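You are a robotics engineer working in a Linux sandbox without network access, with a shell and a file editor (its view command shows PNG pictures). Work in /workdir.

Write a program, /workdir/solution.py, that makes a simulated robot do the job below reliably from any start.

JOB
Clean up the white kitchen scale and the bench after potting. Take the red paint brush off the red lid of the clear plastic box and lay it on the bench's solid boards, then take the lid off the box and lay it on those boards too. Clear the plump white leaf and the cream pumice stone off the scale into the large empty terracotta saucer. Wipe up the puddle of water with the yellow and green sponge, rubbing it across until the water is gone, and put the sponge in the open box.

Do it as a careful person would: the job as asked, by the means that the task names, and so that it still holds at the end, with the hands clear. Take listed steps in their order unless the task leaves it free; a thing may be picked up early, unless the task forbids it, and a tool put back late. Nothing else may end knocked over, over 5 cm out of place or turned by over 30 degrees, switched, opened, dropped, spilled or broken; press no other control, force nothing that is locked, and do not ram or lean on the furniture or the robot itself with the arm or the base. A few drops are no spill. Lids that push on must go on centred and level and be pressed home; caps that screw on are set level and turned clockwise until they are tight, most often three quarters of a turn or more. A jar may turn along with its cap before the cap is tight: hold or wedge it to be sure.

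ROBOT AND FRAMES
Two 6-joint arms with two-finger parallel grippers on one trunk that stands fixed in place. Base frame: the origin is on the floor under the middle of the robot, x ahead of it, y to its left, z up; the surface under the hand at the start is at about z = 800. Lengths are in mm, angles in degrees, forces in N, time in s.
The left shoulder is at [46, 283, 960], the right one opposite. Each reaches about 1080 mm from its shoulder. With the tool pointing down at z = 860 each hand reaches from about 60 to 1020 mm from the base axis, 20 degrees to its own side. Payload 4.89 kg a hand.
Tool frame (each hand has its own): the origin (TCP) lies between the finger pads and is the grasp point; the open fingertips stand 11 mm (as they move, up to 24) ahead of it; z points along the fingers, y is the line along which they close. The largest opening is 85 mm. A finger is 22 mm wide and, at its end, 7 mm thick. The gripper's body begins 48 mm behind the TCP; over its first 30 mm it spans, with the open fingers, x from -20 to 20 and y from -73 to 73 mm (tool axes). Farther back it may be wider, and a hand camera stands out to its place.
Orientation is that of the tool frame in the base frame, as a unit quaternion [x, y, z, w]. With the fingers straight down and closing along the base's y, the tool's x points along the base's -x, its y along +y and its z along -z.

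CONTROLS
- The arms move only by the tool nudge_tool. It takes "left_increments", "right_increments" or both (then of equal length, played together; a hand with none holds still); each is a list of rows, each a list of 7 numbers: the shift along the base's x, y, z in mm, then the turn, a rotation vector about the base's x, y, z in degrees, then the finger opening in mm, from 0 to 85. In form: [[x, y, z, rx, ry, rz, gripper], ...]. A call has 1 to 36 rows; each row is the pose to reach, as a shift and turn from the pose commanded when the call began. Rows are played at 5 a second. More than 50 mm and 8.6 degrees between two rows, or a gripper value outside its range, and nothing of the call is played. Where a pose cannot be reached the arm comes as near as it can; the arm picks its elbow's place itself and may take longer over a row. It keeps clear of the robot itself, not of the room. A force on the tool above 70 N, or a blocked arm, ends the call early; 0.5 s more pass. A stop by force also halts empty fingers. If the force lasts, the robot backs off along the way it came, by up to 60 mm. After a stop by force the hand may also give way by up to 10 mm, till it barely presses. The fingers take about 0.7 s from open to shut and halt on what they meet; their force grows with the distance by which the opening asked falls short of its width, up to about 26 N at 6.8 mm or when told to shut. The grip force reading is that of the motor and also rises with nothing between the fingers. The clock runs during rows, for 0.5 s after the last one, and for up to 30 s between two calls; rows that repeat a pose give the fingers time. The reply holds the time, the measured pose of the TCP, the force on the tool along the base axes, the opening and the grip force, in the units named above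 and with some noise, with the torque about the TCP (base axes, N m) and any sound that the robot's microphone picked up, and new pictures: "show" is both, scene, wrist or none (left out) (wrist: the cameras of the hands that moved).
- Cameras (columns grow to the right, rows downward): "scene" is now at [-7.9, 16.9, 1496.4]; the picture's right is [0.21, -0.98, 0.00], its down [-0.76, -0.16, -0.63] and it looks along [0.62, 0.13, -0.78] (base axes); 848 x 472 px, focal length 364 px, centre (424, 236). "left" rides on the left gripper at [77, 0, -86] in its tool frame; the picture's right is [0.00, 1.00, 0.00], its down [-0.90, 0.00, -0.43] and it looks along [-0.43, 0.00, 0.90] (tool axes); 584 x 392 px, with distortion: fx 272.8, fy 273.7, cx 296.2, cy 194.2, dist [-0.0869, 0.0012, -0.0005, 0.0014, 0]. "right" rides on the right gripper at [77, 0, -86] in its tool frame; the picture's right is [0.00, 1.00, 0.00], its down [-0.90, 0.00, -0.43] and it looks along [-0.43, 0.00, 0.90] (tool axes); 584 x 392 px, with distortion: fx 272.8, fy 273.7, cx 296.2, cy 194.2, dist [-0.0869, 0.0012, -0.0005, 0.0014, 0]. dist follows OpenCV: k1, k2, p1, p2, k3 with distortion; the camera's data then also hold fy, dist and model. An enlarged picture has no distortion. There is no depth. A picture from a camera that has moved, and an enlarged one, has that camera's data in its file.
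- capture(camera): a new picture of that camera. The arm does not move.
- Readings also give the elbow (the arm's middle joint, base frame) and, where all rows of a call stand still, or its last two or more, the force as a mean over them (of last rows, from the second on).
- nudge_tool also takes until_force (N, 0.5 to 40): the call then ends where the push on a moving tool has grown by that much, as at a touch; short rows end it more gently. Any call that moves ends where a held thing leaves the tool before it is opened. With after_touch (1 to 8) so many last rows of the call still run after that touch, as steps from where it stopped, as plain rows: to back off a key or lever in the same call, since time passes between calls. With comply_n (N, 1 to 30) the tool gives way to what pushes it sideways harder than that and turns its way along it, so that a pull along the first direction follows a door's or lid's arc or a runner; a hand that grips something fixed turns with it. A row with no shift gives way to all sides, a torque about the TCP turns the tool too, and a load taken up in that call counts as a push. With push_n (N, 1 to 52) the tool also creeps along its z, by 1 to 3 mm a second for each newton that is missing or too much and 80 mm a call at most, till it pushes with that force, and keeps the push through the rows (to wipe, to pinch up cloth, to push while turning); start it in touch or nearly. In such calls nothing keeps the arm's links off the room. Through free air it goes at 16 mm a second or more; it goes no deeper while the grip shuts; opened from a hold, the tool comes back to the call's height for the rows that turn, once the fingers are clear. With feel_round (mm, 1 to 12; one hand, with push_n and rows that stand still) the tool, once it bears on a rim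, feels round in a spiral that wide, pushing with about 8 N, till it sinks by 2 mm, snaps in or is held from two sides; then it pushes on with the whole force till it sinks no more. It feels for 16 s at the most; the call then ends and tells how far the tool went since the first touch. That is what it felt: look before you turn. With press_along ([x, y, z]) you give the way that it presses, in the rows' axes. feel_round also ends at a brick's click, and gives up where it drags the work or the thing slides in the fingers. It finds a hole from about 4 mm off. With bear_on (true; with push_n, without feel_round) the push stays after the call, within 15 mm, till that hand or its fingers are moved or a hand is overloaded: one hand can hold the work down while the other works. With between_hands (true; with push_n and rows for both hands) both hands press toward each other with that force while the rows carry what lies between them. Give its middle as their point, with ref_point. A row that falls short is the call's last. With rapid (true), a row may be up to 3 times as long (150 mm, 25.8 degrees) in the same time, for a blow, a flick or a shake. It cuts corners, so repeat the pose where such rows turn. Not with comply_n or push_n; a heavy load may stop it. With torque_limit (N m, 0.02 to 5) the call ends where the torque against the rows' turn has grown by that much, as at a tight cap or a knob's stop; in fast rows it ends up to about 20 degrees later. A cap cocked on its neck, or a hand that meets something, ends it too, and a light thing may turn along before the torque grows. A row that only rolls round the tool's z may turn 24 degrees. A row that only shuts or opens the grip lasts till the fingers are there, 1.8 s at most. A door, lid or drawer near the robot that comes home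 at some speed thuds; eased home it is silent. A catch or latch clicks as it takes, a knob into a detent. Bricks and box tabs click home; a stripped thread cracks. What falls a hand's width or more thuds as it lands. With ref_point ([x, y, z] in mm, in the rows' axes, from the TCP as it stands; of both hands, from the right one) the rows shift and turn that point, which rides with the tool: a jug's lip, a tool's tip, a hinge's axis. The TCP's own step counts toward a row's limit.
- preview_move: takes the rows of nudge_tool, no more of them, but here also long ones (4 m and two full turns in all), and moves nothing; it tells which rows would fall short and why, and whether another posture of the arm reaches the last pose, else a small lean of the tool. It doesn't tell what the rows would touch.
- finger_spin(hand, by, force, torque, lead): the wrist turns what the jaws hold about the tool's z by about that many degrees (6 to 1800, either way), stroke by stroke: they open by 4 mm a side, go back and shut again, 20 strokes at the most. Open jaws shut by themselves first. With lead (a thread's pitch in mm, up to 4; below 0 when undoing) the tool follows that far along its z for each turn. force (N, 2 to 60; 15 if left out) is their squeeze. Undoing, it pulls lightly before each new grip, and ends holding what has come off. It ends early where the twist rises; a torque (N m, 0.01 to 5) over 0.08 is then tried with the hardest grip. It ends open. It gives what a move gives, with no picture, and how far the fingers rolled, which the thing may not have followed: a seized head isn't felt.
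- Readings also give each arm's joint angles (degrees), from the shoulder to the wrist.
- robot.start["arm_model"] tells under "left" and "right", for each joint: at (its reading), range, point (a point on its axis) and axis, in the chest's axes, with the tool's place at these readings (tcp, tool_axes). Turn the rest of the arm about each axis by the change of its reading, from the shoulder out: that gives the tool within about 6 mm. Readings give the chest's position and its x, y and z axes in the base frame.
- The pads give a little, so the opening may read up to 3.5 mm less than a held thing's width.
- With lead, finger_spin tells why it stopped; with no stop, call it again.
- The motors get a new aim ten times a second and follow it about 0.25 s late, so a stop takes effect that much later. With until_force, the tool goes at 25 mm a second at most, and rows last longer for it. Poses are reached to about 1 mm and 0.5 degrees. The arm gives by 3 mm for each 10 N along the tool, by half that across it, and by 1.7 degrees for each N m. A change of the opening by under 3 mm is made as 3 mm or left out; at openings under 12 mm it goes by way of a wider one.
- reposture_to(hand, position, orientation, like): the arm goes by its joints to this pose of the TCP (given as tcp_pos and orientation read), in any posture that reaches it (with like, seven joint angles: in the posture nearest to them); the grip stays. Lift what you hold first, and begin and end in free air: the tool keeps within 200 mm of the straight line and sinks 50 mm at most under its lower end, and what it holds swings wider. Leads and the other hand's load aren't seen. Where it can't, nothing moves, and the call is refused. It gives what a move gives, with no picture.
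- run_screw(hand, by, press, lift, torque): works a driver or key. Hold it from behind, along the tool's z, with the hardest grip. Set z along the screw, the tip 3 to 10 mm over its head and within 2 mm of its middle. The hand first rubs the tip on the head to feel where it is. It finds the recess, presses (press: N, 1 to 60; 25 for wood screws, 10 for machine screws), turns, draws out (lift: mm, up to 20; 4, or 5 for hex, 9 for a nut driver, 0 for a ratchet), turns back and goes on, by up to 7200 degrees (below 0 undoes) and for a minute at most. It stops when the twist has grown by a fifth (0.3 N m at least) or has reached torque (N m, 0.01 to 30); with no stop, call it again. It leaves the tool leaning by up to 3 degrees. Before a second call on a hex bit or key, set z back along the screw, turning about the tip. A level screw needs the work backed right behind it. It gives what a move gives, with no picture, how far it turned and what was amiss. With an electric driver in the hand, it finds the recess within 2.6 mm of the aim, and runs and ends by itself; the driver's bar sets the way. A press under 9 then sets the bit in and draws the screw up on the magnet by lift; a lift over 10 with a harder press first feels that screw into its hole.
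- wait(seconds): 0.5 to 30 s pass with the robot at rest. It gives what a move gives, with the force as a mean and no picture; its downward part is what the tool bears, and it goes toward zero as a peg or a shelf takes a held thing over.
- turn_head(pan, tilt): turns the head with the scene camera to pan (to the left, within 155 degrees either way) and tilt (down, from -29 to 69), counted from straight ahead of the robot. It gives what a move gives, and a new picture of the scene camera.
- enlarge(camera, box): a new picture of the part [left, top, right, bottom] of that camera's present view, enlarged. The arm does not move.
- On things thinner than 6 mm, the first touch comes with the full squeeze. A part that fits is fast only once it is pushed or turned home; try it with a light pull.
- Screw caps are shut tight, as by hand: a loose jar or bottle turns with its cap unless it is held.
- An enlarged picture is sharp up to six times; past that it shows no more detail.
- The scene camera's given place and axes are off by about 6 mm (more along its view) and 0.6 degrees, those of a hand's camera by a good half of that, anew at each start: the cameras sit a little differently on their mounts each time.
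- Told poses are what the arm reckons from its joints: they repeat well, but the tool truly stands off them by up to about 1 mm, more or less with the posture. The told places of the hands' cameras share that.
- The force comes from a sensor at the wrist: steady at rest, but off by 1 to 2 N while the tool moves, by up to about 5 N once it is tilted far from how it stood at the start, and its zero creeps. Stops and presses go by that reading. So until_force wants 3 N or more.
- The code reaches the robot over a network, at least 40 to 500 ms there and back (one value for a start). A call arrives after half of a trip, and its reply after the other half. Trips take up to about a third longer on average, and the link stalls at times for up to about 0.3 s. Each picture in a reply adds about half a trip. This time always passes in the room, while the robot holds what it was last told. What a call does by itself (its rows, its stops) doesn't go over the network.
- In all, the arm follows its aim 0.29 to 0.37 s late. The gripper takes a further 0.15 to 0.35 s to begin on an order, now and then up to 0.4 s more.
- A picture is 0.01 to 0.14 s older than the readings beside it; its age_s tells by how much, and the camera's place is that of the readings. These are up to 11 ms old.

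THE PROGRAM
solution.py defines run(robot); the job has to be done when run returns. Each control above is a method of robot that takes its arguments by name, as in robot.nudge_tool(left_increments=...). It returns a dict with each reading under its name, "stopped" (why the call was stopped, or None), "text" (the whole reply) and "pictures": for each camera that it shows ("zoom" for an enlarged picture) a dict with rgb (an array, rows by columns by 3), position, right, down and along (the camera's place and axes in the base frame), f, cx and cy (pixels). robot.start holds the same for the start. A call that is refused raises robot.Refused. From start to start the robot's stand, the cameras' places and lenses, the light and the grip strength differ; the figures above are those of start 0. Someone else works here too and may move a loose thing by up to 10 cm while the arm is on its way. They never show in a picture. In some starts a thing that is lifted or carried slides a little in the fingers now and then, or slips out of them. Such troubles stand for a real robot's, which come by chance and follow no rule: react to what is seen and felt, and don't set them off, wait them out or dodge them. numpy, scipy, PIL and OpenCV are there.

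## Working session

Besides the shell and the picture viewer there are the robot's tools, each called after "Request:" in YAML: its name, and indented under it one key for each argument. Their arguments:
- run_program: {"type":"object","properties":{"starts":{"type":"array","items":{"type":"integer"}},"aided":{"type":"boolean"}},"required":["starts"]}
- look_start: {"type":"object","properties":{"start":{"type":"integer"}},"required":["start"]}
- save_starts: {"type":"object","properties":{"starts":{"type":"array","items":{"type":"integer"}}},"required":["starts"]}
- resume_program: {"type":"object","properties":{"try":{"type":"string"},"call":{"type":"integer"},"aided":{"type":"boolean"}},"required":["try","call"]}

Start 0 reads:
clock: 0.0
left_tcp_pos: [506.8, 240.3, 1162.6]
left_orientation: [0.0, 1.0, 0.0, 0.001]
left_force: [0.0, 0.0, 0.0]
left_ft_torque: [0.0, 0.0, 0.0]
left_finger_gap: 85.1
left_gripper_force: 0.1
left_joint angles: [5.7, -4.0, 0.0, 90.9, 87.0, 90.0, 5.7]
left_elbow: [29.8, 416.1, 1384.0]
right_tcp_pos: [604.9, -244.9, 1130.3]
right_orientation: [0.001, 1.0, 0.0, 0.001]
right_force: [0.0, 0.0, 0.0]
right_ft_torque: [0.0, 0.0, 0.0]
right_finger_gap: 85.1
right_gripper_force: 0.0
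right_joint angles: [4.3, 8.7, 0.0, 82.5, 91.3, 90.0, 4.3]
right_elbow: [123.0, -407.9, 1380.1]
chest position: [0.1, -0.0, 959.9]
chest axes: [[1.0, -0.0002, 0.0], [0.0002, 1.0, 0.0], [0.0, 0.0, 1.0]]
head pan, tilt: [12.2, 50.9]
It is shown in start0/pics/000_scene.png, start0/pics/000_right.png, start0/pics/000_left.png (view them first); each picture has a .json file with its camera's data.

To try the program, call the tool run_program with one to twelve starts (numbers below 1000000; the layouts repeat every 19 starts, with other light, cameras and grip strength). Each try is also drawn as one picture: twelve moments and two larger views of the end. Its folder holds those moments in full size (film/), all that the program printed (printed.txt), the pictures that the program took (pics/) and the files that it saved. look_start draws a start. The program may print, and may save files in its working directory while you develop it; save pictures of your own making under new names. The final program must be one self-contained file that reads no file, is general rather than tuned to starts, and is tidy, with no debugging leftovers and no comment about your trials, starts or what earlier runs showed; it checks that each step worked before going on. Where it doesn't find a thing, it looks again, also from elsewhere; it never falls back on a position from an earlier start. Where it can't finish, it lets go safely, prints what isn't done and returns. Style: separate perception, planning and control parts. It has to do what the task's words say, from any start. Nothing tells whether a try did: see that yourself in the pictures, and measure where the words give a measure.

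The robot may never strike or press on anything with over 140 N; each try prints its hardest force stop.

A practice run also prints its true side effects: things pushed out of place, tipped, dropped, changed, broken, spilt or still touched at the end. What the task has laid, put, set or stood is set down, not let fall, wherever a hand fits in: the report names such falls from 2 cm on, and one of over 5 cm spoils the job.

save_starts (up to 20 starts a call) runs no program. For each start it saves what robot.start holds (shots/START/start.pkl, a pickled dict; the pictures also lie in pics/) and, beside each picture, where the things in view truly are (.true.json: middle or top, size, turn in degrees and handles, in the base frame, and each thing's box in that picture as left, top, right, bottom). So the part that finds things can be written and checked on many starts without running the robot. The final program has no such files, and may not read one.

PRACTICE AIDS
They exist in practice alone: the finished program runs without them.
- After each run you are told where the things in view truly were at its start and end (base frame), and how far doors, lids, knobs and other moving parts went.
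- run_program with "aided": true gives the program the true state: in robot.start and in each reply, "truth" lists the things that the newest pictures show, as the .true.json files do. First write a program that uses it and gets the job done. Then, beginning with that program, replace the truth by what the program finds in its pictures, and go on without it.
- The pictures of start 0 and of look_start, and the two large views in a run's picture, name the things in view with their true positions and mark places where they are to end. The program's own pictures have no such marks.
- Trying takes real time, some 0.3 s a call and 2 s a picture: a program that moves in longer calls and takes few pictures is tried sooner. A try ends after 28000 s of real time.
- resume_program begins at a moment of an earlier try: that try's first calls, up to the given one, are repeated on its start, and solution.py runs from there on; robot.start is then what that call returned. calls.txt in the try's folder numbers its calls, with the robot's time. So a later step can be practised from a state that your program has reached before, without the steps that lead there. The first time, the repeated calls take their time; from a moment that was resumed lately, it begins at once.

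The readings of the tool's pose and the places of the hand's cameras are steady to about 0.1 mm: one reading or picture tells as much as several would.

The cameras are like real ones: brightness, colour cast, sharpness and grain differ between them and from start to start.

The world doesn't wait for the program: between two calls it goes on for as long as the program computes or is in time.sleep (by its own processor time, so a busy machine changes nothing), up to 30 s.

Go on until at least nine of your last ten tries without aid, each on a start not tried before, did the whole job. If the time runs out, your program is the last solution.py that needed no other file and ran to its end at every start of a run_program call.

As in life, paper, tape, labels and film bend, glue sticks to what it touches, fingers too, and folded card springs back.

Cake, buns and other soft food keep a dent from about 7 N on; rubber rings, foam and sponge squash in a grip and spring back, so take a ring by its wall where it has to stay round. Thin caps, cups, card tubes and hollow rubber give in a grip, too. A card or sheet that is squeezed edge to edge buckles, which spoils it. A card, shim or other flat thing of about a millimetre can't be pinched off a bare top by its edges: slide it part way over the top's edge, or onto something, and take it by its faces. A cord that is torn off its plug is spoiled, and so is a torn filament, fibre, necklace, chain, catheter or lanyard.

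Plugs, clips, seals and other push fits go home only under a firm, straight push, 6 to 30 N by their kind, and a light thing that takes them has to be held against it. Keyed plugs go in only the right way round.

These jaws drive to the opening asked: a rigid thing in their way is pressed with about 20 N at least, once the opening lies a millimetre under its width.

```bash
cd /workdir; ls -laR . | head -50; cat start0/pics/*.json; nproc; free -g; python3 -c "import cv2, numpy, scipy, sys; print(cv2.__version__, numpy.__version__, scipy.__version__, sys.version)"; pip list 2>/dev/null
```

```text
.:
total 16
drwxr-xr-x  4 agent agent 4096 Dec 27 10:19 .
drwxr-xr-x 22 root  root  4096 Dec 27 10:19 ..
drwxr-xr-x  2 agent agent 4096 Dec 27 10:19 pics
drwxr-xr-x  3 agent agent 4096 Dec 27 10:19 start0

./pics:
total 8
drwxr-xr-x 2 agent agent 4096 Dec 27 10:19 .
drwxr-xr-x 4 agent agent 4096 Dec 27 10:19 ..

./start0:
total 12
drwxr-xr-x 3 agent agent 4096 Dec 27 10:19 .
drwxr-xr-x 4 agent agent 4096 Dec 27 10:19 ..
drwxr-xr-x 2 agent agent 4096 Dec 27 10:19 pics

./start0/pics:
total 1276
drwxr-xr-x 2 agent agent   4096 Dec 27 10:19 .
drwxr-xr-x 3 agent agent   4096 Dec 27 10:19 ..
-rw-r--r-- 1 agent agent    273 Jan  1  1970 000_left.json
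-rw-r--r-- 1 agent agent 290657 Jan  1  1970 000_left.png
-rw-r--r-- 1 agent agent    273 Jan  1  1970 000_right.json
-rw-r--r-- 1 agent agent 331046 Jan  1  1970 000_right.png
-rw-r--r-- 1 agent agent    194 Jan  1  1970 000_scene.json
-rw-r--r-- 1 agent agent 662137 Jan  1  1970 000_scene.png
{"position": [429.1, 241.3, 1249.8], "right": [0.0008, 1.0, -0.0012], "down": [0.9025, -0.0003, 0.4306], "along": [0.4306, -0.0014, -0.9025], "f": 272.8, "cx": 296.2, "cy": 194.2, "fy": 273.7, "dist": [-0.0869, 0.0012, -0.0005, 0.0014, 0], "model": "radial", "age_s": 0.04}{"position": [527.9, -244.6, 1216.3], "right": [0.0021, 1.0, 0.0004], "down": [0.9021, -0.002, 0.4316], "along": [0.4316, -0.0005, -0.9021], "f": 272.8, "cx": 296.2, "cy": 194.2, "fy": 273.7, "dist": [-0.0869, 0.0012, -0.0005, 0.0014, 0], "model": "radial", "age_s": 0.038}{"position": [-7.9, 16.9, 1496.4], "right": [0.2116, -0.9774, 0.0], "down": [-0.7582, -0.1642, -0.6311], "along": [0.6168, 0.1335, -0.7757], "f": 364.1, "cx": 424.0, "cy": 236.0, "age_s": 0.057}2
               total        used        free      shared  buff/cache   available
Mem:               3           0           3           0           0           3
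Swap:              0           0           0
4.12.0 2.3.5 1.16.1 3.13.15 (main, Aug  5 2026, 12:25:43) [GCC 15.3.0]
```

View /workdir/start0/pics/000_scene.png

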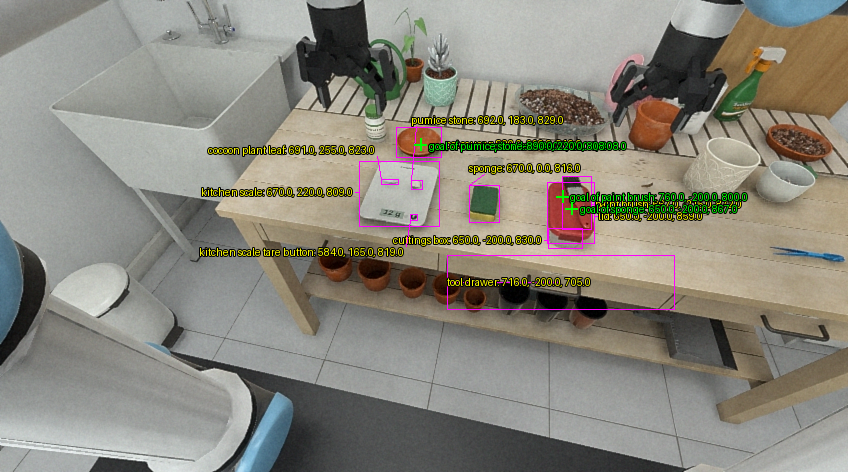

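View /workdir/start0/pics/000_right.png

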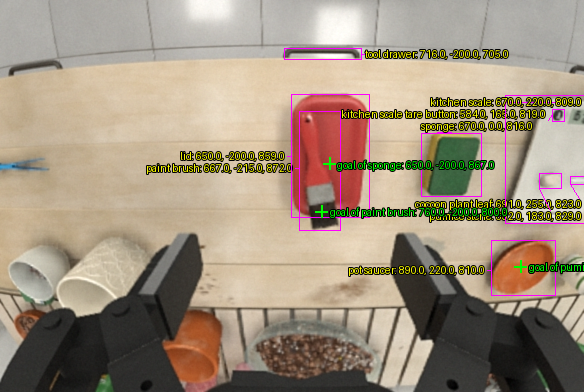

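View /workdir/start0/pics/000_left.png

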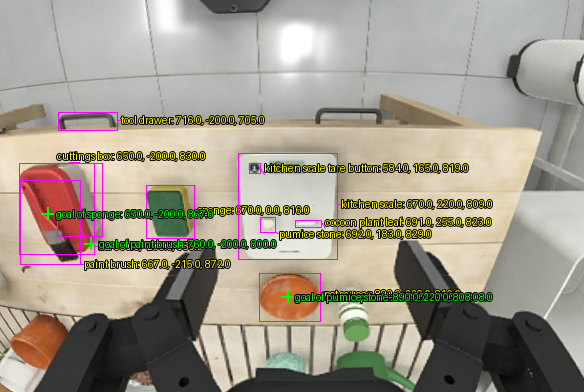

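Request:
save_starts:
  starts: [0,1,2,3,4,5,6,7,8,9,10,11,12,13,14,15,16,17,18]

```text
shots/0: start.pkl, pics/000_scene.true.json, pics/000_right.true.json, pics/000_left.true.json
shots/1: start.pkl, pics/000_scene.true.json, pics/000_right.true.json, pics/000_left.true.json
shots/2: start.pkl, pics/000_scene.true.json, pics/000_right.true.json, pics/000_left.true.json
shots/3: start.pkl, pics/000_scene.true.json, pics/000_right.true.json, pics/000_left.true.json
shots/4: start.pkl, pics/000_scene.true.json, pics/000_right.true.json, pics/000_left.true.json
shots/5: start.pkl, pics/000_scene.true.json, pics/000_right.true.json, pics/000_left.true.json
shots/6: start.pkl, pics/000_scene.true.json, pics/000_right.true.json, pics/000_left.true.json
shots/7: start.pkl, pics/000_scene.true.json, pics/000_right.true.json, pics/000_left.true.json
shots/8: start.pkl, pics/000_scene.true.json, pics/000_right.true.json, pics/000_left.true.json
shots/9: start.pkl, pics/000_scene.true.json, pics/000_right.true.json, pics/000_left.true.json
shots/10: start.pkl, pics/000_scene.true.json, pics/000_right.true.json, pics/000_left.true.json
shots/11: start.pkl, pics/000_scene.true.json, pics/000_right.true.json, pics/000_left.true.json
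shots/12: start.pkl, pics/000_scene.true.json, pics/000_right.true.json, pics/000_left.true.json
shots/13: start.pkl, pics/000_scene.true.json, pics/000_right.true.json, pics/000_left.true.json
shots/14: start.pkl, pics/000_scene.true.json, pics/000_right.true.json, pics/000_left.true.json
shots/15: start.pkl, pics/000_scene.true.json, pics/000_right.true.json, pics/000_left.true.json
shots/16: start.pkl, pics/000_scene.true.json, pics/000_right.true.json, pics/000_left.true.json
shots/17: start.pkl, pics/000_scene.true.json, pics/000_right.true.json, pics/000_left.true.json
shots/18: start.pkl, pics/000_scene.true.json, pics/000_right.true.json, pics/000_left.true.json
```

```bash
cd /workdir; ls shots/0 shots/0/pics; cat shots/0/pics/000_scene.true.json; echo; python3 -c "
import pickle, numpy as np
s=pickle.load(open('shots/0/start.pkl','rb'))
def show(d,ind=0):
    for k,v in d.items():
        if isinstance(v,dict):
            print(' '*ind+str(k)+':'); show(v,ind+2)
        elif isinstance(v,np.ndarray): print(' '*ind+str(k),v.shape,v.dtype, v if v.size<10 else '')
        else: print(' '*ind+str(k),repr(v))
show(s)
"
```

```text
shots/0:
pics
start.pkl

shots/0/pics:
000_left.json
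000_left.png
000_left.true.json
000_right.json
000_right.png
000_right.true.json
000_scene.json
000_scene.png
000_scene.true.json
{"time_s": 0.0, "things": [{"name": "paint brush", "centre": [667.0, -215.0, 872.0], "size": [165.0, 38.0, 12.0], "yaw": 11.0, "tilt": 1, "foot_top_z": [866.0, 879.0], "handles": [[620.0, -224.0, 872.0]], "box": [562, 176, 591, 229]}, {"name": "potting bench", "top": [760.0, -200.0, 800.0], "size": [1680.0, 450.0], "yaw": -90.0}, {"name": "cuttings box", "centre": [650.0, -200.0, 830.0], "size": [162.0, 90.0, 61.0], "yaw": 1.0, "tilt": 0, "foot_top_z": [800.0, 861.0], "box": [548, 228, 582, 248]}, {"name": "cocoon plant leaf", "centre": [691.0, 255.0, 823.0], "size": [47.0, 10.0, 12.0], "yaw": -90.0, "tilt": 30, "foot_top_z": [815.0, 831.0], "box": [381, 179, 398, 184]}, {"name": "pot saucer", "centre": [890.0, 220.0, 810.0], "size": [136.0, 133.0, 20.0], "yaw": -90.0, "tilt": 0, "foot_top_z": [800.0, 820.0], "box": [396, 127, 441, 157]}, {"name": "pumice stone", "centre": [692.0, 183.0, 829.0], "size": [26.0, 27.0, 23.0], "yaw": -88.0, "tilt": 27, "foot_top_z": [810.0, 847.0], "box": [411, 180, 422, 189]}, {"name": "sponge", "centre": [670.0, 0.0, 816.0], "corners": [[715.0, -30.0, 829.0], [715.0, 30.0, 803.0], [625.0, 30.0, 803.0], [625.0, -30.0, 803.0]], "top_z": 832.0, "box": [469, 185, 499, 222]}, {"name": "lid", "centre": [650.0, -200.0, 859.0], "size": [170.0, 98.0, 17.0], "yaw": 1.0, "tilt": 0, "foot_top_z": [851.0, 868.0], "box": [547, 182, 594, 243]}, {"name": "kitchen scale tare button", "centre": [584.0, 165.0, 819.0], "handles": [[584.0, 165.0, 821.0]], "moves": "slides", "axis": [0.0, 0.0, -1.0], "now": -0.0, "shut_open": [0.0, 2.0], "box": [410, 214, 417, 220]}, {"name": "kitchen scale", "centre": [670.0, 220.0, 809.0], "size":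 [170.0, 220.0, 18.0], "yaw": -90.0, "tilt": 0, "foot_top_z": [800.0, 818.0], "box": [359, 161, 439, 226]}, {"name": "tool drawer", "centre": [716.0, -200.0, 705.0], "handles": [[506.0, -200.0, 715.0]], "moves": "slides", "axis": [-1.0, 0.0, 0.0], "now": 0.0, "shut_open": [0.0, 320.0], "box": [447, 255, 674, 309]}]}
stopped None
text 'clock: 0.0\nleft_tcp_pos: [506.8, 240.3, 1162.6]\nleft_orientation: [0.0, 1.0, 0.0, 0.001]\nleft_force: [0.0, 0.0, 0.0]\nleft_ft_torque: [0.0, 0.0, 0.0]\nleft_finger_gap: 85.1\nleft_gripper_force: 0.1\nleft_joint angles: [5.7, -4.0, 0.0, 90.9, 87.0, 90.0, 5.7]\nleft_elbow: [29.8, 416.1, 1384.0]\nright_tcp_pos: [604.9, -244.9, 1130.3]\nright_orientation: [0.001, 1.0, 0.0, 0.001]\nright_force: [0.0, 0.0, 0.0]\nright_ft_torque: [0.0, 0.0, 0.0]\nright_finger_gap: 85.1\nright_gripper_force: 0.0\nright_joint angles: [4.3, 8.7, 0.0, 82.5, 91.3, 90.0, 4.3]\nright_elbow: [123.0, -407.9, 1380.1]\nchest position: [0.1, -0.0, 959.9]\nchest axes: [[1.0, -0.0002, 0.0], [0.0002, 1.0, 0.0], [0.0, 0.0, 1.0]]\nhead pan, tilt: [12.2, 50.9]'
clock 0.0
left_tcp_pos [506.8, 240.3, 1162.6]
left_orientation [0.0, 1.0, 0.0, 0.001]
left_force [0.0, 0.0, 0.0]
left_ft_torque [0.0, 0.0, 0.0]
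left_finger_gap 85.1
left_gripper_force 0.1
left_joint angles [5.7, -4.0, 0.0, 90.9, 87.0, 90.0, 5.7]
left_elbow [29.8, 416.1, 1384.0]
right_tcp_pos [604.9, -244.9, 1130.3]
right_orientation [0.001, 1.0, 0.0, 0.001]
right_force [0.0, 0.0, 0.0]
right_ft_torque [0.0, 0.0, 0.0]
right_finger_gap 85.1
right_gripper_force 0.0
right_joint angles [4.3, 8.7, 0.0, 82.5, 91.3, 90.0, 4.3]
right_elbow [123.0, -407.9, 1380.1]
chest position [0.1, -0.0, 959.9]
chest axes [[1.0, -0.0002, 0.0], [0.0002, 1.0, 0.0], [0.0, 0.0, 1.0]]
head pan, tilt [12.2, 50.9]
pictures:
  scene:
    position (3,) float64 [  -7.9   16.9 1496.4]
    right (3,) float64 [ 0.2116 -0.9774  0.    ]
    down (3,) float64 [-0.7582 -0.1642 -0.6311]
    along (3,) float64 [ 0.6168  0.1335 -0.7757]
    f 364.1
    cx 424.0
    cy 236.0
    age_s 0.057
    rgb (472, 848, 3) uint8 
  right:
    position (3,) float64 [ 527.9 -244.6 1216.3]
    right (3,) float64 [2.1e-03 1.0e+00 4.0e-04]
    down (3,) float64 [ 0.9021 -0.002   0.4316]
    along (3,) float64 [ 4.316e-01 -5.000e-04 -9.021e-01]
    f 272.8
    cx 296.2
    cy 194.2
    fy 273.7
    dist (5,) float64 [-0.0869  0.0012 -0.0005  0.0014  0.    ]
    model 'radial'
    age_s 0.038
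    rgb (392, 584, 3) uint8 
  left:
    position (3,) float64 [ 429.1  241.3 1249.8]
    right (3,) float64 [ 8.0e-04  1.0e+00 -1.2e-03]
    down (3,) float64 [ 9.025e-01 -3.000e-04  4.306e-01]
    along (3,) float64 [ 0.4306 -0.0014 -0.9025]
    f 272.8
    cx 296.2
    cy 194.2
    fy 273.7
    dist (5,) float64 [-0.0869  0.0012 -0.0005  0.0014  0.    ]
    model 'radial'
    age_s 0.04
    rgb (392, 584, 3) uint8 
arm_model:
  left:
    at [5.7, -3.97, 0.0, 90.95, 87.05, 89.96, 5.69]
    range [[-170.0, 170.0], [-95.0, 112.0], [0.0, 0.0], [2.0, 164.0], [-66.0, 273.0], [-170.0, 170.0], [-175.0, 175.0]]
    point [[60.0, 420.0, 0.0], [46.3, 282.7, 0.0], [46.3, 282.7, 0.0], [30.1, 416.0, 424.0], [419.6, 377.1, 444.6], [407.0, 250.7, 444.6], [506.6, 240.7, 344.7]]
    axis [[0.0, 0.0, -1.0], [0.0993, 0.9951, 0.0], [0.0, 0.0, 0.0], [0.0993, 0.9951, 0.0], [-0.0993, -0.9951, 0.0], [0.9951, -0.0993, 0.0011], [-0.001, 0.0008, 1.0]]
    slides [False, False, False, False, False, False, False]
    tcp [506.7, 240.6, 202.7]
    tool_axes [[-1.0, 0.0001, -0.001], [0.0001, 1.0, -0.0008], [0.001, -0.0008, -1.0]]
  right:
    at [4.27, 8.67, 0.0, 82.53, 91.32, 89.96, 4.33]
    range [[-170.0, 170.0], [-95.0, 112.0], [0.0, 0.0], [2.0, 164.0], [-66.0, 273.0], [-170.0, 170.0], [-175.0, 175.0]]
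    point [[60.0, -420.0, 0.0], [49.7, -282.4, 0.0], [49.7, -282.4, 0.0], [123.3, -408.3, 420.1], [514.2, -379.1, 412.0], [504.7, -252.4, 412.0], [604.7, -244.9, 312.2]]
    axis [[0.0, 0.0, 1.0], [-0.0744, 0.9972, 0.0], [0.0, 0.0, 0.0], [-0.0744, 0.9972, 0.0], [0.0744, -0.9972, 0.0], [-0.9972, -0.0744, -0.0022], [0.0021, 0.0009, -1.0]]
    slides [False, False, False, False, False, False, False]
    tcp [605.0, -244.8, 170.2]
    tool_axes [[-1.0, 0.0011, -0.0021], [0.0011, 1.0, 0.0009], [0.0021, 0.0009, -1.0]]
```

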